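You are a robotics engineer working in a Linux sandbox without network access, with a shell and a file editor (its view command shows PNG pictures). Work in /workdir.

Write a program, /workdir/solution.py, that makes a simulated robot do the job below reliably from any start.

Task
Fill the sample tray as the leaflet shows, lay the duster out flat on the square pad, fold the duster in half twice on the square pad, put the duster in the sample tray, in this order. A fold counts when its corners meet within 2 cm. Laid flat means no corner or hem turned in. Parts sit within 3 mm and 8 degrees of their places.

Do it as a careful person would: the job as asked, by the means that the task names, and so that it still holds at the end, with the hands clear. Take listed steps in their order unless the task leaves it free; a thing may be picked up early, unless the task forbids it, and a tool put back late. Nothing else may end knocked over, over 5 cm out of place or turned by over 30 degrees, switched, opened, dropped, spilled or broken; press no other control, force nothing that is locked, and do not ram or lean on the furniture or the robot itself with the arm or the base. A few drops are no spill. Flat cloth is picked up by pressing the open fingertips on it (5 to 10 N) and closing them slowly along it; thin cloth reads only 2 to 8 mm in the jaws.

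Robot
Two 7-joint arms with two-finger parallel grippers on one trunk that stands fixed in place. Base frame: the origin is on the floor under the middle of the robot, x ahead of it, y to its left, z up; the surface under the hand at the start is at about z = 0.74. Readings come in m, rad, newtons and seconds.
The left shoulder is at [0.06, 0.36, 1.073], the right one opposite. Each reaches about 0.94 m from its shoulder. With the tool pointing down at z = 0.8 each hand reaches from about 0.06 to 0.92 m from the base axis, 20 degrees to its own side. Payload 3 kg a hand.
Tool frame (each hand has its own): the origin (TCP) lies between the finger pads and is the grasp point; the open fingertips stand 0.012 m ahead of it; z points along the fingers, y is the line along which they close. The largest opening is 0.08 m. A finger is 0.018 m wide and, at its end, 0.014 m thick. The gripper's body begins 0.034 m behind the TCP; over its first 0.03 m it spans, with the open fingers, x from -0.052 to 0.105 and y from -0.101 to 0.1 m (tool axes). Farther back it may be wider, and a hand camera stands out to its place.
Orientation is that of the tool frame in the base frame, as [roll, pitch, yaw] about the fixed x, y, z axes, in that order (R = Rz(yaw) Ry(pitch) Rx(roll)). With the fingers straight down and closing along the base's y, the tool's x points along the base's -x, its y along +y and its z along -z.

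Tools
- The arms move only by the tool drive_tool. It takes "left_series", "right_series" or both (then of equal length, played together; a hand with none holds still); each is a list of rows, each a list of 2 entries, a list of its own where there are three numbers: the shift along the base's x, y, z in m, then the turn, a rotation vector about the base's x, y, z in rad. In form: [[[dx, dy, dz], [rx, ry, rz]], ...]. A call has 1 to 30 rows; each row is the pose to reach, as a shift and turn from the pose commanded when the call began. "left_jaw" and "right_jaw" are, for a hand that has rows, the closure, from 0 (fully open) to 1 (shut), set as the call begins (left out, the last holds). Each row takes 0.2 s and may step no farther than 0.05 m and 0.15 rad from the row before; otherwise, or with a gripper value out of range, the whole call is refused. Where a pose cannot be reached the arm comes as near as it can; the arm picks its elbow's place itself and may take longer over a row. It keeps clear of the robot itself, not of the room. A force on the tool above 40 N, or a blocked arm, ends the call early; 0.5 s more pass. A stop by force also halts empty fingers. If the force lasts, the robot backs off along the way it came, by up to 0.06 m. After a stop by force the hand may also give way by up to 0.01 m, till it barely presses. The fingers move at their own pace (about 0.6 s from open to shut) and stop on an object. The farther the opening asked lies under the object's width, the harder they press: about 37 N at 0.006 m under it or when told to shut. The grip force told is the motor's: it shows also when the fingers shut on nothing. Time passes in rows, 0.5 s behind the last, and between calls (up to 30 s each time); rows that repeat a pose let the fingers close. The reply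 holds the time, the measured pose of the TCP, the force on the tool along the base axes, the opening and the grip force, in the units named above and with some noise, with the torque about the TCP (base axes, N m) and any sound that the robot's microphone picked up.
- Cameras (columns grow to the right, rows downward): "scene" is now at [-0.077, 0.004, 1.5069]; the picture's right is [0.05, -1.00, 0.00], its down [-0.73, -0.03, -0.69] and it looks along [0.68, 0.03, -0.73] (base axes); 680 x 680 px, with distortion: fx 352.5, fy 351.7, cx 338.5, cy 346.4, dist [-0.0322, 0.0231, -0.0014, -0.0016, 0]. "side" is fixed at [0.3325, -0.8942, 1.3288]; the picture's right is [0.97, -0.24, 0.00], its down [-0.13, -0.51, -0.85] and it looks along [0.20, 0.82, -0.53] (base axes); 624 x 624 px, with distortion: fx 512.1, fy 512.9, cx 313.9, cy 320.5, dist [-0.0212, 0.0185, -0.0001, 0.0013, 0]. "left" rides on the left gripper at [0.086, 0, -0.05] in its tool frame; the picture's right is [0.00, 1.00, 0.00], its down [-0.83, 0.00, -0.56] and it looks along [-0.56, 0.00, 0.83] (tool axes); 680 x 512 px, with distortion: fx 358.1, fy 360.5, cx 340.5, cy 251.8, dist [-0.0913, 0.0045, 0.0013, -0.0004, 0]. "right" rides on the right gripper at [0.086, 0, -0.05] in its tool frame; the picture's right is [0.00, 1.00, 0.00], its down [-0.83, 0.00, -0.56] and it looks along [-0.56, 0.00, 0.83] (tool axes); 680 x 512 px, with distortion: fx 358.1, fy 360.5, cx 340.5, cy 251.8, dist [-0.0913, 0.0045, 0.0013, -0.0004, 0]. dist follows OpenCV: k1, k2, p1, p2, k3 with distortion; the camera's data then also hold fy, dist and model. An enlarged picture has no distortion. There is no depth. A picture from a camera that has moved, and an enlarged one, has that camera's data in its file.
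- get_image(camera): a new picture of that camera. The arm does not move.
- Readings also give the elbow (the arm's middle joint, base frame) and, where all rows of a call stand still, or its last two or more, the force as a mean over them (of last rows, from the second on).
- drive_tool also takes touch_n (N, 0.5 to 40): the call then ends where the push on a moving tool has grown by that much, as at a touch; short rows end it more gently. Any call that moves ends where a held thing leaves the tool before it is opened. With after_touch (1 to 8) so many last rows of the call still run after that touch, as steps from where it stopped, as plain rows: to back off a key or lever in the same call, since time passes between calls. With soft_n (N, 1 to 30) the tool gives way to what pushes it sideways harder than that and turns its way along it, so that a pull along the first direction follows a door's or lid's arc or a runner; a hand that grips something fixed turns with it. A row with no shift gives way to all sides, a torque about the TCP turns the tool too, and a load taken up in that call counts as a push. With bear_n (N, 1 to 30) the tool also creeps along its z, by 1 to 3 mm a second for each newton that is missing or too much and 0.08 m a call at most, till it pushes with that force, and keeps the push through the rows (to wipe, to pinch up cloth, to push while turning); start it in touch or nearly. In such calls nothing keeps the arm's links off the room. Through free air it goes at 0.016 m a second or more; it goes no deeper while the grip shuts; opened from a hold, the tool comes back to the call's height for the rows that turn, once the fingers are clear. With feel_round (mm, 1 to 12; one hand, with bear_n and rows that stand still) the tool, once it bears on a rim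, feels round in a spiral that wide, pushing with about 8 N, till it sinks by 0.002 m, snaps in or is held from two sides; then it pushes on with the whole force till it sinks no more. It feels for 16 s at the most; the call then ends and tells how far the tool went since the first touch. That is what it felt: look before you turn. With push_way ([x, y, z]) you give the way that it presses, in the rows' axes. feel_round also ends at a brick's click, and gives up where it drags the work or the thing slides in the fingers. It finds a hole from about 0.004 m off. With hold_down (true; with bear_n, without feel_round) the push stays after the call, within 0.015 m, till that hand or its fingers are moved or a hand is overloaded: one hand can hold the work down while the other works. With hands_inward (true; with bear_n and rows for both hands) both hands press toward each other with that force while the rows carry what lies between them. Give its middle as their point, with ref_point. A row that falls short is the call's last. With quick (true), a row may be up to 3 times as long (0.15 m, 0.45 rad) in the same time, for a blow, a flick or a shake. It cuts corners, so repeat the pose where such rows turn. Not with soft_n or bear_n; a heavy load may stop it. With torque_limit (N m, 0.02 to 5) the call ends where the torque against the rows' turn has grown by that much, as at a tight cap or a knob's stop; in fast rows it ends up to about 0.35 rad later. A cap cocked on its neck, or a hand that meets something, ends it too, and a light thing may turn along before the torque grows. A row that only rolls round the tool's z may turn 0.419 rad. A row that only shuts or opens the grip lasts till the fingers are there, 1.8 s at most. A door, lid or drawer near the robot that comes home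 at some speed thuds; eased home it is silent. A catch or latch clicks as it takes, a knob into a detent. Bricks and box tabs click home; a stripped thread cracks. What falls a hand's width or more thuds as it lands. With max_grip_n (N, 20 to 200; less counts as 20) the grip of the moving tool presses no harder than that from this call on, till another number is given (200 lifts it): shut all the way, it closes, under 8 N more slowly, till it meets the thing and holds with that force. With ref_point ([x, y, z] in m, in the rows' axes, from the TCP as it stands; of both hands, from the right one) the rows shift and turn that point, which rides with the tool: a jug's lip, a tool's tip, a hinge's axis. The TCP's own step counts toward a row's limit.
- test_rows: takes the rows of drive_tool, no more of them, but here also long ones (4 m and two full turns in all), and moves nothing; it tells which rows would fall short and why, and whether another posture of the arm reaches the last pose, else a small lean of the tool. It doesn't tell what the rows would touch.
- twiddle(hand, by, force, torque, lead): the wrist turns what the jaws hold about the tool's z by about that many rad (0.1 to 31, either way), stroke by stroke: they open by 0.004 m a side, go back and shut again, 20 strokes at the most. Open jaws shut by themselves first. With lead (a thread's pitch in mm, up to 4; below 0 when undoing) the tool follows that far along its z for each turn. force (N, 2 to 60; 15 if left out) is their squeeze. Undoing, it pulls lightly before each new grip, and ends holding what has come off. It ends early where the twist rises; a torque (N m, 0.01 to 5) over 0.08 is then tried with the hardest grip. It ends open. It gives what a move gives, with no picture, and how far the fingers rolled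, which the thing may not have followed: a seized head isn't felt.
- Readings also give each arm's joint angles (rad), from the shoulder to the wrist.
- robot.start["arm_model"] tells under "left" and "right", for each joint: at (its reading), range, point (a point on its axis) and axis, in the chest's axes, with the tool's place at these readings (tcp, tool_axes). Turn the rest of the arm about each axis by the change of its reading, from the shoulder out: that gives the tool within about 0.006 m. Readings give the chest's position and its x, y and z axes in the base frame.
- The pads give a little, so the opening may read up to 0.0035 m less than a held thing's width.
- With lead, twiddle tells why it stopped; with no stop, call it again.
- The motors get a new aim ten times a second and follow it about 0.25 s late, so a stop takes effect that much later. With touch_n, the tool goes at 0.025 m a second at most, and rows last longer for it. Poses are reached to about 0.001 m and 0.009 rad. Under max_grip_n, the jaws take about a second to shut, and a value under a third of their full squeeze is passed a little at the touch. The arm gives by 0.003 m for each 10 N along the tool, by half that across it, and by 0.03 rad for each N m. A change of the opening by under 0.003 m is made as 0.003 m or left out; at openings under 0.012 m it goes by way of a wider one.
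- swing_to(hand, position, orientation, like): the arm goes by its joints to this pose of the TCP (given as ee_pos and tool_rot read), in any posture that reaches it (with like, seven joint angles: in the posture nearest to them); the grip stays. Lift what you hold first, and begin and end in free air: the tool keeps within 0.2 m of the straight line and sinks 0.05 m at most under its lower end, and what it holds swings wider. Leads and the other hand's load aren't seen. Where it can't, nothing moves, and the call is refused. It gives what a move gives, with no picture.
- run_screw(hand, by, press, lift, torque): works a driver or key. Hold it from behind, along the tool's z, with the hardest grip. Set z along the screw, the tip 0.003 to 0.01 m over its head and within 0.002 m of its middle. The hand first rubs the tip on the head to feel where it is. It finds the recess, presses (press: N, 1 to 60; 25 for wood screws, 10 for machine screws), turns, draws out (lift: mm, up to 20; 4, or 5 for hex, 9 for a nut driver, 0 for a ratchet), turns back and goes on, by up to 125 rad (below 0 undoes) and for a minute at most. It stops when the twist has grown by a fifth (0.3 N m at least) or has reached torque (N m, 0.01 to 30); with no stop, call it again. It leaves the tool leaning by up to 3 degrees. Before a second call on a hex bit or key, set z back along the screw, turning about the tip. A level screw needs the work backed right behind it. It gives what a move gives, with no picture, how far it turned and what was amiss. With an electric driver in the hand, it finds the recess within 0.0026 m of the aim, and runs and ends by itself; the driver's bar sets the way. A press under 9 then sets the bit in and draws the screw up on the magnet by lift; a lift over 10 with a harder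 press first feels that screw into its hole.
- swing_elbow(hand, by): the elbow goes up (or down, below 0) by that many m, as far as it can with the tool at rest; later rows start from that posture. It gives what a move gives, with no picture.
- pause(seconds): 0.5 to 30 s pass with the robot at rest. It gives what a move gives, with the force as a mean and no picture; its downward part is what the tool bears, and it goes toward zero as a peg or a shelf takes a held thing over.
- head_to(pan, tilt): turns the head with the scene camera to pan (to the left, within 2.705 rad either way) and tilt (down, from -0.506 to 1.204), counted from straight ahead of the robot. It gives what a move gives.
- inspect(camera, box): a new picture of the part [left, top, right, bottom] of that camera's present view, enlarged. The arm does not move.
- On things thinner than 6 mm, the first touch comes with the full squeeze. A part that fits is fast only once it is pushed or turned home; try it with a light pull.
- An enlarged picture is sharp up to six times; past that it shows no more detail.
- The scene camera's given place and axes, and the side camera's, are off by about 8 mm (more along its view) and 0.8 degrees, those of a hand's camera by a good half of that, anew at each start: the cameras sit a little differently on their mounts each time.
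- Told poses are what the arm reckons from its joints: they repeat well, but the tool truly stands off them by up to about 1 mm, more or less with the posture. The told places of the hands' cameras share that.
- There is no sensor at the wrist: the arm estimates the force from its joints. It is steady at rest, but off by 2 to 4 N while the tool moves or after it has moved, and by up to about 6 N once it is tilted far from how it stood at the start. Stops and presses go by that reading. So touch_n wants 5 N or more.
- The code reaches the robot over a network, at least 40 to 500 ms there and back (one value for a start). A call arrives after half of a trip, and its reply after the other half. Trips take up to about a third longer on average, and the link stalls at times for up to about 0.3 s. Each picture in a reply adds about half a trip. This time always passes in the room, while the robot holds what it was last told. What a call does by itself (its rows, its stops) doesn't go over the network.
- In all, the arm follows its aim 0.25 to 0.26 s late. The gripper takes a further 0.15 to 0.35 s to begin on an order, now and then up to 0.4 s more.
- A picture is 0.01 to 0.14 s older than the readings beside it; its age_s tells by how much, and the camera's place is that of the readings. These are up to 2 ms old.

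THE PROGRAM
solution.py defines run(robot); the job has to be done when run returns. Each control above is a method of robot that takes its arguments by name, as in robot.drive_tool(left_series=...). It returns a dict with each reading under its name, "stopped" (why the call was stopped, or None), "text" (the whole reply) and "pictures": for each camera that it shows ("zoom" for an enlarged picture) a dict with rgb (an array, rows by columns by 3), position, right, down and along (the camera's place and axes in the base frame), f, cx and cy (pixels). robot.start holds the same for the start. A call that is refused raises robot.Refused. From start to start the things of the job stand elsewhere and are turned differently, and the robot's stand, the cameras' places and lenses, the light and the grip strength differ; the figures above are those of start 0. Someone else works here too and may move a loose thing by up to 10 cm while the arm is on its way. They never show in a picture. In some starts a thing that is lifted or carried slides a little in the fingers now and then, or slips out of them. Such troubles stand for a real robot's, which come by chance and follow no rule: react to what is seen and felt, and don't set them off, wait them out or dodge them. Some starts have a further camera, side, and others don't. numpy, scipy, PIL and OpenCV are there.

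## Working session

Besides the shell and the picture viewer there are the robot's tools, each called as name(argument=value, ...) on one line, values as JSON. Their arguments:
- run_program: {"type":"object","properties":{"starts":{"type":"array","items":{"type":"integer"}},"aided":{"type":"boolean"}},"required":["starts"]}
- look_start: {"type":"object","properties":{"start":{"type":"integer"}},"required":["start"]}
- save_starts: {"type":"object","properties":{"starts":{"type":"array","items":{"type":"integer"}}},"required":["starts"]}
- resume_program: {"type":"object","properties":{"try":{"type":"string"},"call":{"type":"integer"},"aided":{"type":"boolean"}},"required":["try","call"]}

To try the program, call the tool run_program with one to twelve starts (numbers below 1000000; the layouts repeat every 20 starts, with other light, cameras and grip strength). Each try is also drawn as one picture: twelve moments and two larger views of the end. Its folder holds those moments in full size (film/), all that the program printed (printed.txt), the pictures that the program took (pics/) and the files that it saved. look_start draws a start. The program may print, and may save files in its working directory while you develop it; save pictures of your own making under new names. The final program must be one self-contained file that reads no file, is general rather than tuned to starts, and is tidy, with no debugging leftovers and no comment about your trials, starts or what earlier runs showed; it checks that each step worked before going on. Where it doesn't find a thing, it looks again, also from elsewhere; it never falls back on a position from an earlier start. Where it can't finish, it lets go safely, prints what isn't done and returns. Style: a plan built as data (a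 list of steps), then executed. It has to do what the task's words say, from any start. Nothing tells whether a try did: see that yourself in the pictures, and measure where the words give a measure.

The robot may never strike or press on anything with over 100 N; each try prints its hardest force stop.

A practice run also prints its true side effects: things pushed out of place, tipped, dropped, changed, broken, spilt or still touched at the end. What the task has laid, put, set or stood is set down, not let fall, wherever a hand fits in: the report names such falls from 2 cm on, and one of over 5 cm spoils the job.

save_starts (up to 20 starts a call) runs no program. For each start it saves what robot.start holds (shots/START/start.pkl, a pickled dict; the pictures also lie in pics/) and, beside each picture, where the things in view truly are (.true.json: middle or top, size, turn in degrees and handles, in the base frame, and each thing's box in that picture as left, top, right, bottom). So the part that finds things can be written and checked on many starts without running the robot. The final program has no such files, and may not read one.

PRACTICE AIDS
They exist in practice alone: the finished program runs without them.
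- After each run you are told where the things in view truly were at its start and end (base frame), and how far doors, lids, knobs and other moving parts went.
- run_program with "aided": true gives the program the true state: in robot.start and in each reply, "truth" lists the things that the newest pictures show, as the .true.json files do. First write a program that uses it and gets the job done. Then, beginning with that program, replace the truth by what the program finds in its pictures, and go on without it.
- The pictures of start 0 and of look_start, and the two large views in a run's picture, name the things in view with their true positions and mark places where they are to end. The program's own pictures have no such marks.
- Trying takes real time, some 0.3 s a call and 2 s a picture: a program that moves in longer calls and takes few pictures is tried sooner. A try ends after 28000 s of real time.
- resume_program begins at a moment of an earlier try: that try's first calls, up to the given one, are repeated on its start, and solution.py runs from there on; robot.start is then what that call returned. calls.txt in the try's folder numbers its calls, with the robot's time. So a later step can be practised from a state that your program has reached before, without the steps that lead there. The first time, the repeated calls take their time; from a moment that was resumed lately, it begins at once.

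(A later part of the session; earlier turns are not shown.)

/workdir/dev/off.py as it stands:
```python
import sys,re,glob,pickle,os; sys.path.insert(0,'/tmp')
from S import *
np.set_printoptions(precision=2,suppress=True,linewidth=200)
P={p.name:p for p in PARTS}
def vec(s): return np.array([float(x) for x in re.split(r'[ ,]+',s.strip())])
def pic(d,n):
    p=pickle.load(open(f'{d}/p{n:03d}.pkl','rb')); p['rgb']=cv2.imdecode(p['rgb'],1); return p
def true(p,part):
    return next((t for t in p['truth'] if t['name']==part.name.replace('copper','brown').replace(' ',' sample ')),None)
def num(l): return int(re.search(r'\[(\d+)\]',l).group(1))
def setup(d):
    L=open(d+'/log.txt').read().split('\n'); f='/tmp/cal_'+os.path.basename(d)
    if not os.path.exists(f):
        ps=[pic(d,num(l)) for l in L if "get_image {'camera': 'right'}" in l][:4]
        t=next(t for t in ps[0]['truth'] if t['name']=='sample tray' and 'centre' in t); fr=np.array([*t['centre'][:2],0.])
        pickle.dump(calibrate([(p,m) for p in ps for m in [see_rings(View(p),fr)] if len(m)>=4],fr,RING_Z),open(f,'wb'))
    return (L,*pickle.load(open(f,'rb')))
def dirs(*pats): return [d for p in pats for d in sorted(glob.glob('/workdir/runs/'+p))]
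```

```bash
cd /workdir; cat src/g_cloth.py
```

```text
# ---------------------------------------------------------------- handling the duster

PRESS_Z = TABLE_Z + 0.020
HOVER_Z = TABLE_Z + 0.060
X, Y = np.eye(2)

# inset: from the cloth's edge to the middle between the fingers; least: the opening that shows a good hold.
Pinch = namedtuple("Pinch", "opening inset force least")
HEAP_PINCH = Pinch(opening=0.035, inset=0.014, force=8, least=0.0008)
EDGE_PINCH = Pinch(opening=0.032, inset=0.009, force=7, least=0.0008)

# length: of the cloth under the hands; travel: of the hands as they come down; low, lean: how they end.
Landing = namedtuple("Landing", "length travel low lean")
SHEET_LANDING = Landing(length=0.256, travel=0.31, low=0.033, lean=0.38)
SPREAD_LANDING = Landing(length=0.23, travel=0.27, low=0.033, lean=0.3)


def home(job):
    """The frame in which the duster is to lie: on the pad, a little toward where both hands work best."""
    return np.array([*placed((np.clip(0.55 - job.pad[0], -0.018, 0.018), 0.0), job.pad), job.pad[2]])


def workable(job, hand, pose, opening):
    """The pose, tilted into reach with the fingertips level; None if it is out of reach or close to other things."""
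    pose = eased(hand, pose, heading(pose.yaw), most=0.4)
    if pose is None or clearance(job, pose, opening, None) <= 0:
        return None
    off_walls = max(box_gap(job.tray, TRAY_HALF, pose.position), -box_gap(bay_frame(job), BAY_HALF, pose.position))
    return pose if off_walls > 0.025 + opening / 2 else None


def one_hand(hand, place, closing, like=None):
    """A pose at place whose fingers close along a direction."""
    like = easy_yaw(hand, place) if like is None else like
    return Pose(at_height(place, PRESS_Z), nearest_angle(bearing(closing) + np.pi / 2, like, np.pi))


def in_line(middle, along, span, z=PRESS_Z):
    """Poses for both hands, back to back and span apart along a direction that runs from the right to the left one."""
    yaw = nearest_angle(bearing(along), np.pi / 2)
    return {hand: Pose(at_height(middle + along * OUTWARD[hand] * span / 2, z), yaw - np.pi * (hand == "left"))
            for hand in HANDS}


def by_hand(stations):
    return {hand: [station[hand] for station in stations] for hand in stations[0]}


def hand_span(job):
    return distance(*(job.body.pose(hand).position for hand in HANDS))


def holds(job, hand, least=0.0008):
    return least < job.body.opening(hand) < 0.02


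def press(job, poses, opening, force, slant=None):
    """Bring the fingertips down on the cloth; with slant, they stroke onto it along that shift (one for each hand)."""
    slant = slant or dict.fromkeys(poses, np.zeros(2))
    stations = [{hand: pose.shifted(at_height(-slant[hand] * back, high)) for hand, pose in poses.items()}
                for back, high in ((1.0, 0.045), (1.0, 0.012), (0.3, 0.004), (0.0, 0.0))]
    rise(job, poses, HOVER_Z)
    if not (job.body.drive(by_hand(stations[:1]), opening=opening) and job.body.drive(by_hand(stations[1:]), step=0.017)):
        raise Trouble("the hands cannot get down to the duster")
    job.body.stay(poses, 7, bear_n=force)


def pinch(job, poses, how, inward=None):
    """Press the open fingertips on the cloth and close them slowly along it.

    With inward, the finger on that side stays where it is and the other one comes to it, so that no layer is dragged.
    """
    body, poses = job.body, {hand: workable(job, hand, pose, how.opening) for hand, pose in poses.items()}
    if not all(poses.values()):
        raise Trouble("the duster cannot be pinched where it lies")
    press(job, poses, how.opening, how.force)
    if inward is None:
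        body.stay(poses, 3, opening=0.0, bear_n=how.force)
    else:
        widths = np.linspace(how.opening, 0.012, 6)
        for width, narrower in zip(widths, [*widths[1:], 0.0]):
            body.stay(poses, 2, narrower, at_height(inward * min(width - narrower, 0.008) / 2, 0.0), bear_n=how.force)
    body.drive({hand: [body.pose(hand).shifted(UP * 0.012)] for hand in poses}, step=0.006, opening=0.0)
    if not all(holds(job, hand, how.least) for hand in poses):
        raise Trouble("the pinch did not take the cloth")


def carry(job, stations, step=0.03, settle=0):
    """Move the hands that hold the cloth."""
    if not job.body.drive(by_hand(stations), step=step, settle=settle):
        raise Trouble("the duster slipped or the hands were stopped")
    if not all(holds(job, hand) for hand in stations[0]):
        raise Trouble("the duster slipped")


def land(job, lifted, ends, way, how):
    """Lift the cloth till it hangs, then draw it out along a direction, shallow at first so that no hem turns under."""
    def station(part, high):
        return {hand: Pose(at_height(pose.position[:2] + way * how.travel * (part - 1), TABLE_Z + high),
                           pose.yaw, way * how.lean * max(part, 0)) for hand, pose in ends.items()}

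    carry(job, [lifted, station(-0.05, how.length + 0.025)], settle=3)
    carry(job, [station(part, how.length - (how.length - how.low) * part ** 2) for part in np.linspace(0, 1, 9)], 0.025)


def drag(job, ends, force=4):
    """Move the hands that press on the cloth."""
    job.body.drive({hand: [pose.level(job.body.pose(hand).position[2])] for hand, pose in ends.items()},
                   step=0.015, bear_n=force)
    rise(job, ends, HOVER_Z)


def let_go(job, hands, opening=0.035):
    job.body.stay(hands, 2, opening=opening)
    rise(job, hands, HOVER_Z + 0.01)


def lay_aside(job):
    """After a mishap: lower what is still held onto the pad and let go."""
    holding = [hand for hand in HANDS if holds(job, hand)]
    routes = {hand: [job.body.pose(hand)] for hand in holding}
    if len(holding) == 1 and routes[holding[0]][0].position[2] > HOVER_Z:
        pose = routes[holding[0]][0]
        park(job, *set(HANDS) - set(holding))
        routes[holding[0]] = [pose.at(at_height(job.pad + [0, 0.03, 0], pose.position[2]))]
    if holding:
        job.body.drive({hand: poses + [poses[-1].level(min(poses[-1].position[2], TABLE_Z + 0.04))]
                        for hand, poses in routes.items()}, step=0.03)
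        let_go(job, holding)
    rise(job, HANDS, HOVER_Z)


# ---------------------------------------------------------------- opening the duster out

HEM_SPOT, TRAIL_HEM_SPOT = 0.08, 0.055
SHORT_TRAIL, LONG_TRAIL = 0.245, 0.305


def hem_spots(shape):
    """Indices into the outline that are likely to lie on a hem, a little way from a corner; the likeliest first."""
    options = []
    for corner, way in product(shape.corners, (1, -1)):
        straight = distance(shape.straight_from(corner, way, 0.006), corner.place)
        along = np.clip(straight - 0.015, 0.045, HEM_SPOT)
        worth = corner.clean + 4 * min(straight, 0.09) - (straight > DUSTER_SIDE)
        options.append((-worth, int(corner.index + way * along / shape.STEP) % len(shape.points)))
    return [index for _, index in sorted(options)] + list(range(0, len(shape.points), 20))


def fetch(job, shape):
    """Bring the duster back to the pad from on the tray or beyond it."""
    spots = sorted(Grid(shape.middle, 0.15, 0.02).points(0.0).reshape(-1, 3)[:, :2], key=shape.depth, reverse=True)
    poses = (one_hand("right", spot, X).shifted(UP * 0.01) for spot in spots if shape.depth(spot) > 0.01)
    pose = next((pose for pose in poses if workable(job, "right", pose, HEAP_PINCH.opening)), None)
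    if pose is None:
        raise Trouble("the duster is out of reach")
    park(job, "left")
    pinch(job, {"right": pose}, HEAP_PINCH)
    carry(job, [{"right": pose.level(TABLE_Z + 0.32)}])
    lay_aside(job)


def lift_and_trail(job, shape, spots):
    """Hang the duster from the left hand, by the first of these spots that it can pinch, and lay it down in a trail."""
    poses = (one_hand("left", shape.points[i] + shape.inward(i) * HEAP_PINCH.inset, shape.inward(i)) for i in spots)
    pose = next((pose for pose in poses if workable(job, "left", pose, HEAP_PINCH.opening)), None)
    if pose is None:
        raise Trouble("the duster is out of reach")
    pinch(job, {"left": pose}, HEAP_PINCH)
    far_left = max(job.pad[1] - 0.1, 0.0)
    x, y = np.clip(job.pad[0] - 0.05, 0.43, 0.52 - 0.3 * far_left), job.pad[1] - 0.25 * far_left
    yaw = nearest_angle(-np.pi / 2, pose.yaw)
    carry(job, [{"left": station} for station in (
        Pose(at_height((pose.position[:2] + shape.middle) / 2, TABLE_Z + 0.21), pose.yaw),
        Pose(at_height(shape.middle, TABLE_Z + 0.41), pose.yaw), Pose([x, y - 0.09, TABLE_Z + 0.41], yaw))],
        step=0.04, settle=3)
    carry(job, [{"left": Pose([x, y + aside, TABLE_Z + high], yaw)}
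                for aside, high in ((-0.08, 0.35), (0.03, 0.29), (0.26, 0.07), (0.32, 0.045))])


def see_trail(job):
    """The outline of the trail, and its tip, which is a corner of the duster."""
    held = job.body.pose("left").position[:2]
    view = look_from(job, "right", looking_pose(at_height(held - [0, 0.27], TABLE_Z), 0.30, np.pi / 2, 0.35))
    shape = duster_shape(view, held - [0, 0.2], 0.25)
    if shape is None:
        raise Trouble("the duster's trail is not in sight")
    index = int(np.argmax(np.linalg.norm(shape.points - held, axis=1)))
    tip = shape.points[index]
    near_tip = shape.points[np.linalg.norm(shape.points - tip, axis=1) < 0.04]
    print('  NOTE trail', round(distance(tip, held), 3))
    return shape, Corner(tip, unit(near_tip.mean(0) - tip), 0.0, index)


def tip_grips(tip):
    """Poses for the right hand that take the very tip of a trail."""
    return [one_hand("right", tip.place + tip.inward * 0.018, closing, np.pi / 2) for closing in (normal(tip.inward), X)]


def hem_grips(shape, tip):
    """Poses for the right hand that take a hem beside the tip of a trail, the one that runs out wider first."""
    held = unit(shape.middle - tip.place)
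    spots = [int(tip.index + way * TRAIL_HEM_SPOT / shape.STEP) % len(shape.points) for way in (1, -1)]
    spots.sort(key=lambda i: unit(shape.points[i] - tip.place) @ held)
    print('  NOTE hem')
    return [one_hand("right", shape.points[i] + shape.inward(i) * EDGE_PINCH.inset, shape.inward(i), np.pi / 2) for i in spots]


def spread_across(job, grips):
    """Take the trail's far end too, stretch the duster between the hands and lay it down so that a hem faces the robot."""
    pose = next((pose for pose in grips if workable(job, "right", pose, HEAP_PINCH.opening)), grips[0])
    pinch(job, {"right": pose}, HEAP_PINCH)
    way, end = heading(-0.4), np.array([max(job.pad[0] + 0.04, 0.62), job.pad[1] + 0.05])
    start = end - way * SPREAD_LANDING.travel
    carry(job, [{hand: job.body.pose(hand).level(TABLE_Z + 0.13) for hand in HANDS},
                in_line(start, normal(way), hand_span(job) - 0.017, TABLE_Z + 0.26)])
    job.body.drive(by_hand([in_line(start, normal(way), 0.40, TABLE_Z + 0.26)]), step=0.005, touch_n=5)
    span = hand_span(job) - 0.008
    print('  NOTE span', round(span, 3))
    land(job, in_line(start, normal(way), span, TABLE_Z + 0.26), in_line(end, normal(way), span), way, SPREAD_LANDING)
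    let_go(job, HANDS)
    return end - way * 0.09


def open_out(job, shape, attempt):
    """Spread the duster between a corner and a spot on a hem across from it; gives the place where it lies.

    A short trail is a bundle, which falls open when hung by its tip; a long one hangs by a corner, else by a hem.
    """
    spots = hem_spots(shape)[attempt // 2 % 3:]
    for _ in range(3):
        lift_and_trail(job, shape, spots)
        trail, tip = see_trail(job)
        length = distance(tip.place, job.body.pose("left").position[:2])
        if length > SHORT_TRAIL:
            return spread_across(job, hem_grips(trail, tip) if length > LONG_TRAIL else tip_grips(tip))
        let_go(job, ["left"])
        shape = look_at_duster(job, tip.place + Y * length / 2)
        spots = np.argsort(np.linalg.norm(shape.points - tip.place, axis=1))
    return shape.middle


def best_edge(job, shape):
    """Poses for pinching the straight edge that is most likely a whole hem, and its inward way; or None."""
    options = []
    for corner, way, turn in product(shape.corners, (1, -1), (1, -1)):
        end = shape.straight_from(corner, way)
        length, along = distance(end, corner.place), unit(end - corner.place)
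        partners = [other.clean for other in shape.corners if distance(other.place, end) < 0.02]
        is_hem = corner.clean > 0.25 and length > 0.17 or partners and 0.23 < length < DUSTER_SIDE + 0.005
        inward = normal(along) * way
        poses = in_line((corner.place + end) / 2 + inward * EDGE_PINCH.inset, along * turn, length - 0.028)
        if is_hem and along[1] * turn > (0.5 if length < 0.24 else 0.25) and \
                all(workable(job, hand, pose, EDGE_PINCH.opening) for hand, pose in poses.items()):
            worth = length + 0.1 * (corner.clean + max(partners, default=0)) + 0.03 * along[1] * turn
            options.append((worth, poses, inward))
    return max(options, key=lambda option: option[0])[1:] if options else None


def lay_out(job, poses, inward):
    """Lift the duster by an edge and draw it down onto the pad, the other side up, which undoes the pinch's crease."""
    pinch(job, poses, EDGE_PINCH)
    right, left = (poses[hand].position[:2] for hand in ("right", "left"))
    along, span, travel = unit(left - right), distance(left, right), SHEET_LANDING.travel
    way = X * np.sign(inward @ -normal(along))
    start = np.clip(home(job)[:2] + way * (0.125 - travel), [0.31, -np.inf], [0.82, np.inf])
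    land(job, in_line((left + right) / 2 + inward * 0.05, along, span, TABLE_Z + 0.2),
         in_line(start + way * travel, Y, span), way, SHEET_LANDING)
    let_go(job, HANDS)


# ---------------------------------------------------------------- smoothing the duster

def inside(shape, spot, depth=0.016):
    """A spot of the shape's frame, drawn toward the middle till it lies on the cloth."""
    return next((spot * part for part in np.arange(1, 0.3, -0.03)
                 if shape.depth(placed(spot * part, shape.frame)) > depth), spot * 0.3)


def comb(job, shape, goal):
    """Draw the duster forward or back by its two leading corners, which unrolls what is turned under behind."""
    way = np.sign(goal[0] - shape.frame[0]) or 1.0
    short = DUSTER_SIDE / 2 - shape.half
    spots = {hand: inside(shape, (shape.half - 0.024) * [way, OUTWARD[hand]]) for hand in HANDS}
    starts = {hand: Pose(at_height(placed(spot, shape.frame), PRESS_Z), -OUTWARD[hand] * np.pi / 2 + shape.frame[2])
              for hand, spot in spots.items()}
    wider = np.clip(short[1], 0.0, 0.010) + 0.001
    ends = {hand: Pose(at_height(placed(spot + [way * short[0], OUTWARD[hand] * wider], goal), PRESS_Z),
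                       -OUTWARD[hand] * np.pi / 2 + goal[2]) for hand, spot in spots.items()}
    if min(box_gap(job.tray, TRAY_HALF, pose.position) for pose in starts.values()) < 0.03:
        raise Trouble("the duster lies too close to the tray")
    press(job, starts, 0.0, 4, {hand: np.array([way * 0.035, OUTWARD[hand] * 0.02]) for hand in HANDS})
    drag(job, ends)


def draw_sideways(job, shape, goal):
    """Draw the duster left or right by its leading edge."""
    way = np.sign(goal[1] - shape.frame[1]) or 1.0
    spot = Y * way * (shape.half[1] - 0.03)
    start = Pose(at_height(placed(spot, shape.frame), PRESS_Z), shape.frame[2] - np.pi / 2)
    end = Pose(at_height(placed(Y * way * (DUSTER_SIDE / 2 - 0.03), goal), PRESS_Z), goal[2] - np.pi / 2)
    if box_gap(job.tray, TRAY_HALF, start.position) < 0.03:
        raise Trouble("the duster lies too close to the tray")
    press(job, {"left": start}, MAX_OPENING, 5)
    drag(job, {"left": end}, 5)


def brush(job, shape, axis):
    """Sweep the fingertips outward over two opposite edges, just above the cloth, which turns hems out."""
    for way, share in product((1, -1), (1, -1)):
        out = placed(axis * way, (0, 0, shape.frame[2]))
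        edge = placed(axis * way * shape.half + normal(axis) * share * (shape.half @ np.abs(normal(axis)) - 0.062), shape.frame)
        start, end = (one_hand("left", edge + out * ahead, normal(out), -0.8) for ahead in (-0.06, 0.03))
        end = eased("left", end, heading(end.yaw), 0.4)
        if end and clearance(job, end, MAX_OPENING, None) > 0.002:
            start = end.at(start.position)
            job.body.move("left", start.level(HOVER_Z), opening=MAX_OPENING)
            job.body.move("left", start, end, end.level(HOVER_Z), step=0.02)


def iron_corners(job, shape):
    """Stroke each blunt corner outward, just above the cloth, and press its crease flat."""
    for way, tip in zip(SQUARE, shape.tips):
        corner, out = placed(way * shape.half, shape.frame), unit(placed(way, (0, 0, shape.frame[2])))
        end = eased("left", one_hand("left", corner - out * 0.012, out))
        if tip.clean < 0.55 and end and workable(job, "left", end, 0.0):
            start = end.at(at_height(corner - out * (0.045 + 2 * max(0.0, -shape.depth(corner))), PRESS_Z + 0.003))
            press(job, {"left": start}, 0.0, 4)
            z = job.body.pose("left").position[2] + 0.003
            job.body.move("left", start.level(z), end.level(z), step=0.01)
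            job.body.stay(["left"], 7, bear_n=10)
            job.body.move("left", end.shifted(at_height(out * 0.004, 0.045)))


def comb_lengthwise(job, shape):
    comb(job, shape, home(job) + [0.07 if job.pad[0] < 0.57 else -0.065, 0, 0])


def comb_sideways(job, shape):
    draw_sideways(job, shape, home(job) + [0, 0.07, 0])


def brush_lengthwise(job, shape):
    brush(job, shape, X)


def brush_sideways(job, shape):
    brush(job, shape, Y)


def is_flat(shape):
    """Whether the outline is the whole square, with sharp corners and straight hems."""
    return (shape.spread > 0.94 and shape.sides.min() > DUSTER_SIDE - 0.0115 and shape.notch < 0.011
            and min(tip.clean for tip in shape.tips) > 0.35)


def is_squarish(shape):
    return shape.spread > 0.8 and shape.spread * DUSTER_SIDE ** 2 > 0.88 * 4 * shape.half.prod()


def on_pad(job, shape):
    return box_gap(job.pad, PAD_HALF, shape.points).max() < -0.003


def next_smoothing(shape, done):
    """The smoothing move that this shape calls for, the least tried one first."""
    short = shape.sides < DUSTER_SIDE - 0.009
    lengthwise, sideways = short[[0, 2]].any() or not short.any(), short[[1, 3]].any() or not short.any()
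    blunt = min(tip.clean for tip in shape.tips) < 0.45 and shape.spread > 0.92
    moves = [move for move, wanted in ((iron_corners, blunt), (comb_lengthwise, lengthwise), (comb_sideways, sideways),
                                       (brush_lengthwise, lengthwise), (brush_sideways, sideways)) if wanted]
    return min(moves, key=done.count)


def worth_laying(shape, laid):
    """Whether laying the duster out once more may help, given how far it was spread before each earlier laying."""
    if shape.spread < 0.62:
        return not laid
    return len(laid) < 2 or len(laid) < 5 and (shape.spread > 0.85 or shape.spread > laid[-1] + 0.04)


def lay_flat(job):
    """Open the duster out and smooth it till it lies flat on the pad."""
    near, smoothed, laid, trails = spot_duster(job), [], [], 0
    for _ in range(60):
        shape = look_at_duster(job, near)
        near, off = job.pad[:2], shape.frame - home(job)
        if is_flat(shape) and on_pad(job, shape):
            return
        try:
            if within(job.tray, shape.middle)[1] < TRAY_HALF[1] + 0.02:
                fetch(job, shape)
            elif is_squarish(shape) and abs(off[1]) > max(abs(off[0]), 0.03):
                draw_sideways(job, shape, home(job))
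            elif is_squarish(shape) and (is_flat(shape) or abs(off[0]) > 0.04):
                comb(job, shape, home(job))
            elif is_squarish(shape) and len(smoothed) < 5:
                smoothed.append(next_smoothing(shape, smoothed))
                print('  DO', smoothed[-1].__name__)
                smoothed[-1](job, shape)
            elif worth_laying(shape, laid) and (edge := best_edge(job, shape)):
                smoothed, laid = [], laid + [shape.spread]
                print('  DO lay')
                lay_out(job, *edge)
            else:
                smoothed, laid, trails = [], [], trails + 1
                print('  DO trail')
                near = open_out(job, shape, trails - 1)
        except Trouble as trouble:
            print("Laying the duster out:", trouble)
            lay_aside(job)
    raise Trouble("it will not lie flat")
```

```bash
cd /workdir; cat src/f_shape.py; cat dev/can.py; cat dev/dec.py
```

```text
# ---------------------------------------------------------------- seeing the duster

DUSTER_SIDE = 0.267
DUSTER_HUE = 54
CLOTH_Z = TABLE_Z + 0.004
FINGERS_ROW, FINGERS_GAP = 0.70, (0.30, 0.68)
Corner = namedtuple("Corner", "place inward clean index")


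def clear_of_fingers(view, points, margin=6):
    """Which points a hand's camera shows beside its own open fingers."""
    column, row = np.moveaxis(view.project(points) / view.size, -1, 0)
    return view.shows(points, margin) & ((row < FINGERS_ROW) | ((column > FINGERS_GAP[0]) & (column < FINGERS_GAP[1])))


class Shape:
    """The duster's outline seen from above: points anticlockwise, a step apart.

    The tips are in the order near right, far right, far left, near left; the sides right, far, left, near.
    """

    STEP = 0.002

    def __init__(self, view, mask, grid):
        self.view, self.mask, self.grid = view, mask, grid
        self.spread = float(mask.sum()) * (grid.cell / DUSTER_SIDE) ** 2
        self.middle = grid.place(np.argwhere(mask).mean(0))
        contour = max(cv2.findContours(np.uint8(mask), cv2.RETR_EXTERNAL, cv2.CHAIN_APPROX_NONE)[0], key=len)
        points = grid.place(ndimage.gaussian_filter1d(contour[:, 0, ::-1].astype(float), 1.5, axis=0, mode="wrap"))
        if cv2.contourArea(np.float32(points), oriented=True) < 0:
            points = points[::-1]
        points = np.vstack([points, points[:1]])
        run = np.r_[0, np.cumsum(np.linalg.norm(np.diff(points, axis=0), axis=1))]
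        even = np.arange(0, run[-1], self.STEP)
        self.points = np.column_stack([np.interp(even, run, points[:, i]) for i in range(2)])
        self.corners = self._corners()
        self.frame, self.half = self._rectangle()
        self.tips = [self._tip(placed(way, (0, 0, self.frame[2]))) for way in SQUARE]
        self.sides = np.array([distance(self.tips[i].place, self.tips[(i + 1) % 4].place) for i in range(4)])
        self.notch = max(-self.depth(point) for point in outline(np.array([tip.place for tip in self.tips]), 20)[0])

    def _rectangle(self):
        """The frame and the half sizes of the smallest rectangle round the outline."""
        middle, _, degrees = cv2.minAreaRect(np.float32(self.points))
        frame = np.array([*middle, nearest_angle(np.radians(degrees), 0, np.pi / 2)])
        return frame, np.abs(within(frame, self.points)).max(0)

    def _tip(self, way):
        """The corner that lies farthest out in a direction."""
        index = int(np.argmax(self.points @ way))
        near = [corner for corner in self.corners if distance(corner.place, self.points[index]) < 0.008]
        return near[0] if near else Corner(self.points[index], -unit(way), 0.0, index)

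    def depth(self, place):
        """How far a place lies inside the outline."""
        return cv2.pointPolygonTest(np.float32(self.points * 1000), (place[0] * 1000, place[1] * 1000), True) / 1000

    def edge_at(self, place, inward):
        """Where a line through a place enters the outline."""
        aside = np.abs((self.points - place) @ normal(inward))
        near = self.points[aside < 0.009]
        depth = (near - place) @ inward
        return place + inward * np.median(depth[depth < depth.min() + 0.02]) if len(near) else place

    def stretch(self, index, first, last):
        """The outline's points from first to last m on from an index (back, if below 0)."""
        steps = np.arange(round(abs(first) / self.STEP), round(abs(last) / self.STEP) + 1) * int(np.sign(last))
        return self.points[(index + steps) % len(self.points)]

    def inward(self, index):
        return normal(unit(self.stretch(index, 0, 0.012)[-1] - self.stretch(index, 0, -0.012)[-1]))

    def _corners(self):
        """The outline's tips; clean is 1 for a sharp right angle between straight sides."""
        ahead, behind = ((np.roll(self.points, k, 0) - self.points) @ [1, 1j] for k in (-12, 12))
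        angle = np.angle(behind / ahead) % (2 * np.pi)
        corners = []
        for index in np.flatnonzero((angle < 2.3) & (angle == ndimage.minimum_filter1d(angle, 21, mode="wrap"))):
            sides = [self.stretch(index, 0.008, way * 0.045) for way in (1, -1)]
            lines = [(side.mean(0), unit(side[len(side) // 2:].mean(0) - side[:len(side) // 2].mean(0)))
                     for side in sides]
            wobble = max(np.std(side @ normal(line[1])) for side, line in zip(sides, lines))
            blunt = distance(crossing(*lines), self.points[index])
            askew = np.arcsin(np.clip(lines[0][1] @ lines[1][1], -1, 1))
            clean = np.exp(-(askew / 0.35) ** 2 - (blunt / 0.008) ** 2 - (wobble / 0.0025) ** 2)
            place = crossing(*lines) if blunt < 0.006 else self.points[index]
            corners.append(Corner(place, unit(lines[0][1] + lines[1][1]), float(clean), int(index)))
        return corners

    def straight_from(self, corner, way, slack=0.012):
        """The far end of the straight stretch of outline that leaves a corner."""
        side = self.stretch(corner.index, 0, way * 1.1 * DUSTER_SIDE) - corner.place
        reach = np.linalg.norm(side, axis=1)
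        first = heading(bearing(corner.inward) - way * np.pi / 4)
        good = [i for i in range(10, len(side)) if reach[i] < DUSTER_SIDE + 0.01 and unit(side[i]) @ first > 0.9
                and np.abs(side[:i] @ normal(unit(side[i]))).max() < slack]
        return corner.place + side[max(good, key=lambda i: reach[i], default=10)]


def duster_shape(view, near, half=0.36, z=CLOTH_Z, cell=0.001):
    grid = Grid(near, half, cell)
    mask = colour_patch(view, grid, z, DUSTER_HUE)
    return Shape(view, mask, grid) if mask.sum() * cell ** 2 > 0.0012 else None


def spot_duster(job):
    """Where the duster lies, roughly, by the head's camera."""
    park(job, *HANDS)
    for pan in (0.0, 0.45, -0.45):
        job.body.call("head_to", pan=pan, tilt=0.87)
        shape = duster_shape(job.body.view("scene"), WORK_MIDDLE + [0, 0.2], WORK_HALF, cell=0.003)
        if shape and shape.spread > 0.08:
            return shape.middle
    raise Trouble("the duster is not in sight")


def clings(job, hand):
    """Whether the duster hangs on a fingertip of the open, raised hand."""
    view, pose = job.body.view(hand), job.body.pose(hand)
    round_tip = Grid((0.0, 0.045), 0.014, 0.002).points(FINGERTIP + 0.003)
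    tips = (pose.position + (round_tip * [1, side, 1]) @ pose.rotation.as_matrix().T for side in (1, -1))
    share = max(has_hue(view, points, DUSTER_HUE).mean() for points in tips)
    if share > 0.03: print('  NOTE clings', hand, share)
    return share > 0.25


def clear_hands(job):
    """Raise the hands from the duster, and shake it off low over the table if it clings to a finger."""
    body = job.body
    hands = [hand for hand in HANDS if body.pose(hand).position[2] < TABLE_Z + 0.12]
    rise(job, hands, TABLE_Z + 0.07)
    for _ in range(3):
        if not hands:
            return
        raised = {hand: Pose(at_height(body.pose(hand).position, TABLE_Z + 0.28), body.pose(hand).yaw) for hand in hands}
        body.drive({hand: [pose] for hand, pose in raised.items()}, opening=MAX_OPENING)
        hands = [hand for hand in hands if clings(job, hand)]
        for hand in hands:
            body.move(hand, raised[hand].level(TABLE_Z + 0.17))
            body.call("drive_tool", quick=True,
                      **{hand + "_series": [[[0, 0, dip], [0, 0, 0]] for dip in (-0.07, 0) * 3 + (0,)]})


def overhead_poses(job, near, turn):
    """The camera that can look down on a place, and the poses of both hands for that."""
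    yaw = -np.pi / 2 + turn
    left = looking_pose(at_height(near + heading(yaw) * 0.07, TABLE_Z), 0.45, yaw, 0.15)
    if arm_span("left", left) < 0.72:
        aside = Pose([max(job.pad[0] - 0.08, 0.42), min(job.pad[1], near[1]) - 0.42, 0.95], np.pi / 2)
        return "left", {"left": [left], "right": [aside]}
    park(job, "left")
    return "right", {"right": [looking_pose(at_height(near, TABLE_Z), 0.42, turn, 0.2)]}


def look_at_duster(job, near):
    """The duster's whole outline, seen from above."""
    clear_hands(job)
    for attempt in range(5):
        camera, routes = overhead_poses(job, near, 0.5 * (attempt % 2))
        if job.body.drive(routes, opening=MAX_OPENING):
            view = job.body.view(camera)
            shape = duster_shape(view, near)
            if shape and shape.spread > 0.08:
                if clear_of_fingers(view, at_height(shape.points, CLOTH_Z)).all():
                    job.duster = shape
                    job.body.robot.seen(shape)
                    unwind(job, 0.4)
                    return shape
                near = shape.frame[:2]
                continue
        near = spot_duster(job)
    raise Trouble("the duster cannot be seen whole")


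from off import *
def C(l): c=np.array(eval(l[l.index('[['):]))*1000; c[:,2]-=740; return c
def folds(*pats):
    out=[]
    for d in dirs(*pats):
        L=open(d+'/log.txt').read().split('\n'); S=[i for i,l in enumerate(L) if l.startswith('STEP')]+[len(L)]; order=None
        for a,b in zip(S,S[1:]):
            seg=L[a:b]; kind=2 if 'again' in L[a] or 'fold_twice' in L[a] else 1 if 'fold' in L[a] else 3 if 'put' in L[a] or 'stow' in L[a] else 4 if 'settle' in L[a] else 0
            T={}
            for i,l in enumerate(seg):
                if l.startswith('  TRUE'): T.setdefault(l.split()[1],C(l)); T['last']=C(l); T['n']=next((num(m) for m in seg[i::-1] if m.startswith('   [')),0)
            if kind==1 and 'before' in T:
                c=T['before']; m=c.mean(0); order=[int(np.argmax((c-m)[:,:2]@w)) for w in SQUARE]   # NR FR FL NL
            if kind and order and 'last' in T:
                o={k:(v[order] if k!='n' else v) for k,v in T.items()}; o.update(kind=kind,d=d,seg=seg,name=d.split('/')[-1].replace('_start',':'),failed=any('Could not' in l for l in seg))
                for l in seg:
                    if 'NOTE past' in l: o['past']=vec(l[l.index('[')+1:l.index(']')])
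                    if 'NOTE beyond' in l: o['beyond']=int(l.split()[-1])
                out.append(o)
    return out
f=lambda v:'(%s)'%','.join('%3d'%round(x) for x in v)
if __name__=='__main__':
  F=folds(*sys.argv[1:])
  print('first: top-bottom right, left | z | bottom moved | past')
  for o in F:
    if o['kind']==1 and 'open' in o:
        c,b=o['open'],o['before']; print(o['name'],f(c[0,:2]-c[1,:2]),f(c[3,:2]-c[2,:2]),'z',f(c[:,2]),'was',f(b[:,2]),'mv',f(c[1,:2]-b[1,:2]),f(c[2,:2]-b[2,:2]),o.get('past'),o.get('beyond'),'X'*o['failed'])
  print('second/stow: offsets from the bottom ply (FL): NL, NR, FR(top)')
  for o in F:
    if o['kind'] in (2,4) and 'open' in o:
        c=o['last']; print(o['name'],o['kind'],*[f(c[i,:2]-c[2,:2]) for i in (3,0,1)],'z',f(c[[2,3,0,1],2]),'h%.0f'%max(distance(p[:2],q[:2]) for p in c for q in c),o.get('past',''),o.get('beyond',''),'X'*o['failed'])
from can import *
from zs import camerr
R=[]
for o in folds(*sys.argv[1:]):
    if o['kind']!=1 or 'open' not in o or 'held' not in o: continue
    d,seg=o['d'],o['seg']; E=camerr(d); c,b=o['open'],o['before']
    n=[num(l) for l in seg if l.startswith('  SHAPE')][0]; n=max(k for k in range(n-3,n+1) if os.path.exists(f'{d}/p{k:03d}.pkl')); p=pic(d,n)
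    s=duster_shape(View(p,E[p['cam']]),c.mean(0)[:2]/1000)
    i=[k for k,l in enumerate(seg) if 'TRUE held' in l][0]; j=[k for k,l in enumerate(seg) if 'bear_n' in l][0]
    ahead=unit(b[1,:2]+b[2,:2]-b[0,:2]-b[3,:2]); side=normal(ahead)
    for k,(hand,top,bot,w) in enumerate((('R',0,1,1),('L',3,2,-1))):
        pos=lambda l:vec(re.search(hand+r'x\d+ \[([^\]]*)\]',l)[1])*1000
        held=pos(seg[i-1]); op=float(re.search(hand+r'x\d+ .*? o=([\d.]+)',seg[i-1])[1])*1000
        at=(b[bot,:2]+side*w*20)/1000
        fold=s.edge_at(at,ahead)@ahead*1000; far=s.edge_at(at,-ahead)@ahead*1000
        e=(c[top,:2]-c[bot,:2])@ahead; wb=c[bot,:2]@ahead-fold; wt=c[top,:2]@ahead-fold
        past=o['past'][k] if 'past' in o else np.nan; flap=(b[bot,:2]-held[:2])@ahead
        R.append((o['name'],hand,past,flap,op,e,wb,wt,far-fold,(c[bot,:2]-b[bot,:2])@ahead,(o['held'][bot,:2]-b[bot,:2])@ahead,(b[bot,:2]-b[top,:2])@ahead,(c[top,:2]-c[bot,:2])@side*w,(pos(seg[j])[:2]-b[top,:2])@ahead,1000*s.sides[2*k]))
        print(o['name'],hand,'past %4.0f flap %3.0f o %.1f | e %3.0f wb %.0f wt %.0f w %.0f mv %3.0f heldmv %3.0f len %.0f in %3.0f bite %.0f side %.0f'%R[-1][2:], 'sum %.0f'%(wb+wt))
pickle.dump(R,open('/tmp/dec.pkl','wb'))
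```

```bash
cd /workdir; cat src/a_base.py; sed -n 1,70p src/d_survey.py
```

```text
"""Fill the sample tray, lay the duster flat, fold it twice and put it in the tray."""
from collections import Counter, namedtuple
from functools import partial
from itertools import product

import cv2
import numpy as np
from scipy import ndimage, optimize
from scipy.spatial.transform import Rotation

HANDS = ("left", "right")
SHOULDER = {"left": np.array([0.06, 0.36, 1.073]), "right": np.array([0.06, -0.36, 1.073])}
OUTWARD = {"left": 1, "right": -1}
MAX_OPENING = 0.08
FINGERTIP = 0.012
CAMERA_MOUNT = np.array([0.086, 0.0, -0.05])
CAMERA_TILT = np.arctan2(0.563, 0.8265)
FINGERS_DOWN = Rotation.from_matrix(np.diag([-1.0, 1.0, -1.0]))
UP = np.array([0.0, 0.0, 1.0])
TABLE_Z = 0.74


class Trouble(Exception):
    """A step did not work out."""


# ---------------------------------------------------------------- geometry

def unit(v):
    v = np.asarray(v, float)
    return v / max(np.linalg.norm(v), 1e-12)


def heading(angle):
    return np.array([np.cos(angle), np.sin(angle)])


def bearing(v):
    return float(np.arctan2(v[1], v[0]))


def normal(v):
    return np.array([-v[1], v[0]])


def distance(a, b):
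    return float(np.linalg.norm(np.asarray(a) - np.asarray(b)))


def nearest_angle(angle, to, period=2 * np.pi):
    return (angle - to + period / 2) % period - period / 2 + to


def at_height(xy, z):
    xy = np.asarray(xy, float)[..., :2]
    return np.concatenate([xy, np.broadcast_to(z, xy.shape[:-1])[..., None]], -1)


def placed(points, frame):
    """Points of a thing's own frame in the base frame; frame is (x, y, yaw)."""
    c, s = np.cos(frame[2]), np.sin(frame[2])
    return np.asarray(points, float) @ np.array([[c, s], [-s, c]]) + np.asarray(frame[:2])


def within(frame, points):
    """Points of the base frame in a thing's own frame."""
    return placed(np.asarray(points)[..., :2] - frame[:2], (0, 0, -frame[2]))


class Pose(namedtuple("Pose", "position yaw lean")):
    """A tool pose: yaw 0 has the camera toward the robot, lean is the way the wrist is tipped (rad)."""

    def __new__(cls, position, yaw=0.0, lean=(0.0, 0.0)):
        return super().__new__(cls, np.array(position, float), float(yaw), np.array(lean, float))

    @property
    def rotation(self):
        tip = Rotation.from_rotvec([-self.lean[1], self.lean[0], 0.0])
        return tip * Rotation.from_euler("z", self.yaw) * FINGERS_DOWN

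    def at(self, position):
        return Pose(position, self.yaw, self.lean)

    def shifted(self, shift):
        return self.at(self.position + shift)

    def level(self, z):
        return self.at(at_height(self.position, z))

    def toward(self, other, part):
        return Pose(*(a + (b - a) * part for a, b in zip(self, other)))


def easy_yaw(hand, position):
    """The yaw in the middle of the wrist's range at this place."""
    return bearing(np.asarray(position)[:2] - SHOULDER[hand][:2]) - OUTWARD[hand] * np.pi / 4


def arm_span(hand, pose):
    """How far the wrist's middle stands from the shoulder."""
    tilt = np.linalg.norm(pose.lean)
    axis = np.array([*(pose.lean * np.sinc(tilt / np.pi)), np.cos(tilt)])
    flange = pose.position + 0.207 * axis - SHOULDER[hand]
    along = flange @ axis
    return float(np.hypot(np.linalg.norm(flange - along * axis) - 0.088, along))


def in_reach(hand, pose):
    return 0.215 < arm_span(hand, pose) < 0.704 and abs(pose.yaw - easy_yaw(hand, pose.position)) < 2.65


def eased(hand, pose, axis=None, most=0.8):
    """The pose, leaned as little as it takes to come within reach (only along axis, if given), or None."""
    way = unit(SHOULDER[hand][:2] - pose.position[:2]) if axis is None else axis
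    leaned = (Pose(pose.position, pose.yaw, pose.lean + way * amount * sign)
              for amount in np.arange(0, most + 0.01, 0.02) for sign in (1, -1))
    return next((option for option in leaned if in_reach(hand, option)), None)


def in_steps(stations, step, turn):
    """Stations (each with a pose for every moving hand), with others put between them to keep the steps small."""
    rows = stations[:1]
    for goals in stations[1:]:
        legs = list(zip(rows[-1], goals))
        count = max(1, *(int(np.ceil(max(distance(a.position, b.position) / step,
                                         np.hypot(a.yaw - b.yaw, distance(a.lean, b.lean)) / turn))) for a, b in legs))
        rows += [[a.toward(b, (i + 1) / count) for a, b in legs] for i in range(count)]
    return rows


def looking_pose(target, height, yaw=0.0, slant=0.0):
    """The pose from which a hand's camera looks at target, slant rad off the vertical."""
    pose = Pose(target, yaw, heading(yaw) * (CAMERA_TILT - slant))
    along = pose.rotation.apply([-np.sin(CAMERA_TILT), 0.0, np.cos(CAMERA_TILT)])
    return pose.shifted(-along * height - pose.rotation.apply(CAMERA_MOUNT))


# ---------------------------------------------------------------- pictures

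class View:
    """A picture with its camera; error is the mount's shift and turn in the camera's own axes."""

    def __init__(self, picture, error=np.zeros(6)):
        self.picture = picture
        self.rgb = picture["rgb"]
        axes = np.column_stack([picture["right"], picture["down"], picture["along"]])
        self.position = np.asarray(picture["position"]) + axes @ error[:3]
        self.axes = axes @ Rotation.from_rotvec(error[3:]).as_matrix()
        self.focus = np.array([picture["f"], picture.get("fy", picture["f"])])
        self.middle = np.array([picture["cx"], picture["cy"]])
        self.dist = np.asarray(picture.get("dist", np.zeros(5)), float)
        self.size = np.array(self.rgb.shape[1::-1])

    def _distort(self, q):
        k1, k2, p1, p2, k3 = self.dist
        x, y = q[..., 0], q[..., 1]
        r2 = np.minimum(x * x + y * y, 3.0)
        gain = 1 + r2 * (k1 + r2 * (k2 + r2 * k3))
        return np.stack([x * gain + 2 * p1 * x * y + p2 * (r2 + 2 * x * x),
                         y * gain + 2 * p2 * x * y + p1 * (r2 + 2 * y * y)], -1)

    def project(self, points):
        local = (np.asarray(points, float) - self.position) @ self.axes
        return self._distort(local[..., :2] / np.maximum(local[..., 2:], 1e-4)) * self.focus + self.middle

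    def on_plane(self, pixels, z):
        seen = (np.asarray(pixels, float) - self.middle) / self.focus
        q = seen.copy()
        for _ in range(12):
            q += seen - self._distort(q)
        rays = at_height(q, 1.0) @ self.axes.T
        return self.position[:2] + rays[..., :2] * ((z - self.position[2]) / rays[..., 2:])

    def shows(self, points, margin=2):
        pixels = self.project(points)
        return np.all((pixels >= margin) & (pixels <= self.size - 1 - margin), -1)

    def sample(self, points, image=None):
        """The picture's values at a grid (rows, columns, 3) of points."""
        pixels = self.project(points).clip(-9, 4000).astype(np.float32)
        image = self.rgb.astype(np.float32) if image is None else image
        return cv2.remap(image, pixels[..., 0], pixels[..., 1], cv2.INTER_LINEAR, borderMode=cv2.BORDER_REPLICATE)


class Grid:
    """A map of a level plane: rows run along x, columns along y."""

    def __init__(self, middle, half, cell):
        self.cell = cell
        self.origin = np.asarray(middle, float)[:2] - half
        self.shape = tuple(np.round(2 * np.broadcast_to(half, 2) / cell).astype(int) + 1)

    def points(self, z):
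        return at_height(self.place(np.moveaxis(np.indices(self.shape), 0, -1)), z)

    def place(self, index):
        return self.origin + np.asarray(index) * self.cell

    def index(self, xy):
        return (np.asarray(xy)[..., :2] - self.origin) / self.cell


# ---------------------------------------------------------------- the robot

class Body:
    """The robot's controls in terms of poses, with its newest readings."""

    def __init__(self, robot):
        self.robot = robot
        self.readings = dict(robot.start)
        self.pictures = dict(robot.start["pictures"])
        self.camera_error = {camera: np.zeros(6) for camera in HANDS + ("scene",)}

    def call(self, control, **arguments):
        try:
            reply = getattr(self.robot, control)(**arguments)
        except self.robot.Refused as refusal:
            raise Trouble(f"{control} was refused: {refusal}") from refusal
        self.readings.update(reply)
        return reply

    def pose(self, hand):
        position = self.readings[hand + "_ee_pos"]
        rotation = Rotation.from_euler("xyz", self.readings[hand + "_tool_rot"])
        wrist = -rotation.apply(UP)
        lean = unit(wrist[:2]) * np.arccos(np.clip(wrist[2], -1, 1))
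        twist = Pose(position, 0.0, lean).rotation.inv() * rotation
        return Pose(position, nearest_angle(-twist.as_rotvec()[2], easy_yaw(hand, position)), lean)

    def opening(self, hand):
        return self.readings[hand + "_opening"]

    def joints(self, hand):
        return list(self.readings[hand + "_joint angles"])

    def drive(self, routes, step=0.045, opening=None, settle=0, **options):
        """Take each hand through its list of poses, leaned where the reach asks for it; tells whether it got there."""
        hands = list(routes)
        start = [self.pose(hand) for hand in hands]
        rows = [[eased(hand, pose) or pose for hand, pose in zip(hands, row)]
                for row in in_steps([start, *zip(*routes.values())], step, 0.12)[1:]]
        rows = in_steps([start] + rows + rows[-1:] * settle, 0.049, 0.128)
        for first in range(0, len(rows) - 1, 30):
            part, arguments = rows[first + 1:first + 31], dict(options)
            for hand, origin, poses in zip(hands, rows[first], zip(*part)):
                arguments[hand + "_series"] = [[(pose.position - origin.position).tolist(),
                                                (pose.rotation * origin.rotation.inv()).as_rotvec().tolist()]
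                                               for pose in poses]
                if opening is not None and first == 0:
                    arguments[hand + "_jaw"] = 1 - opening / MAX_OPENING
            stopped = self.call("drive_tool", **arguments)["stopped"]
            if stopped or any(distance(self.pose(hand).position, goal.position) > 0.012
                              for hand, goal in zip(hands, part[-1])):
                return False
        return True

    def move(self, hand, *poses, **options):
        return self.drive({hand: poses}, **options)

    def stay(self, hands, rows=1, opening=None, shift=(0.0, 0.0, 0.0), **options):
        """Stand still, after a small shift at most, while the fingers move or the tool bears down."""
        for hand in hands:
            options[hand + "_series"] = [[[float(v) for v in shift], [0.0] * 3]] * rows
            if opening is not None:
                options[hand + "_jaw"] = 1 - opening / MAX_OPENING
        return self.call("drive_tool", **options)

    def view(self, camera):
        self.pictures[camera] = self.call("get_image", camera=camera)["pictures"][camera]
        return View(self.pictures[camera], self.camera_error[camera])

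    def camera(self, camera):
        """The camera as it stands now, with its last picture."""
        picture = dict(self.pictures[camera])
        if camera in HANDS:
            pose = self.pose(camera)
            sine, cosine = np.sin(CAMERA_TILT), np.cos(CAMERA_TILT)
            right, down, along = pose.rotation.apply([[0, 1, 0], [-cosine, 0, -sine], [-sine, 0, cosine]])
            picture.update(position=pose.position + pose.rotation.apply(CAMERA_MOUNT),
                           right=right, down=down, along=along)
        return View(picture, self.camera_error[camera])

    def close_up(self, camera, point, radius):
        """An enlarged picture of what lies within radius of point."""
        now = self.camera(camera)
        zoom = np.clip(now.size[1] * distance(point, now.position) / (2 * radius * now.focus[0]), 1.05, 5.9)
        half = now.size / zoom / 2
        middle = np.clip(now.project(point), half, now.size - half)
        box = [int(v) for v in np.concatenate([middle - half, middle + half])]
        return View(self.call("inspect", camera=camera, box=box)["pictures"]["zoom"], self.camera_error[camera])


# ---------------------------------------------------------------- getting one's bearings

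class Job:
    """The robot and what it has found out so far."""

    def __init__(self, robot):
        self.body = Body(robot)
        self.tray = self.pad = self.leaflet = self.duster = self.held = None
        self.loose, self.rest_joints = {}, {}
        self.handled, self.seated = set(), set()


def rise(job, hands, z):
    """Lift those of the hands that are under z straight up."""
    low = {hand: [job.body.pose(hand).level(z)] for hand in hands if job.body.pose(hand).position[2] < z - 0.005}
    if low:
        job.body.drive(low)


def resting_pose(hand):
    position = [0.38, OUTWARD[hand] * 0.60, 1.03]
    return Pose(position, -OUTWARD[hand] * 0.7)


def park(job, *hands):
    """Take hands to their resting poses, each arm in the posture it first had there."""
    body = job.body
    away = [hand for hand in hands if distance(body.pose(hand).position, resting_pose(hand).position) > 0.02]
    if away:
        rise(job, away, 0.87)
        body.drive({hand: [resting_pose(hand)] for hand in away}, opening=MAX_OPENING)
    for hand in hands:
        pose, joints = resting_pose(hand), job.rest_joints.setdefault(hand, body.joints(hand))
        if distance(body.joints(hand), joints) > 0.2:
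            body.call("swing_to", hand=hand, position=pose.position.tolist(),
                      orientation=pose.rotation.as_euler("xyz").tolist(), like=joints)


def unwind(job, slack):
    """Park the arms whose joints have crept round, as they do when a hand goes in circles."""
    park(job, *(hand for hand in HANDS if abs(job.body.joints(hand)[2]) > slack))


def look_from(job, hand, pose):
    if not job.body.move(hand, pose, opening=MAX_OPENING):
        raise Trouble(f"the {hand} camera cannot get to its viewpoint")
    return job.body.view(hand)


def find_furniture(job):
    """Find the tray, the pad and the leaflet roughly, with the head's camera."""
    park(job, *HANDS)
    for pan, tilt in ((0.0, 0.87), (-0.3, 0.8), (0.3, 0.8), (0.0, 1.0)):
        job.body.call("head_to", pan=pan, tilt=tilt)
        view = job.body.view("scene")
        found = spot_tray(view), spot_pad(view), spot_leaflet(view)
        if all(frame is not None for frame in found):
            job.tray, job.pad, job.leaflet = found
            return
    raise Trouble("the tray, the pad and the leaflet are not all in sight")


def sight_marks(job, hand, see, frame, z, viewpoints):
    """Look at a thing from several sides, which tells both its frame and how the hand's camera sits."""
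    sightings = []
    for target, height, yaw, slant in viewpoints:
        view = look_from(job, hand, looking_pose(at_height(placed(target, frame), z), height, yaw, slant))
        marks = see(view, frame)
        if len(marks) >= 4:
            sightings.append((view.picture, marks))
```

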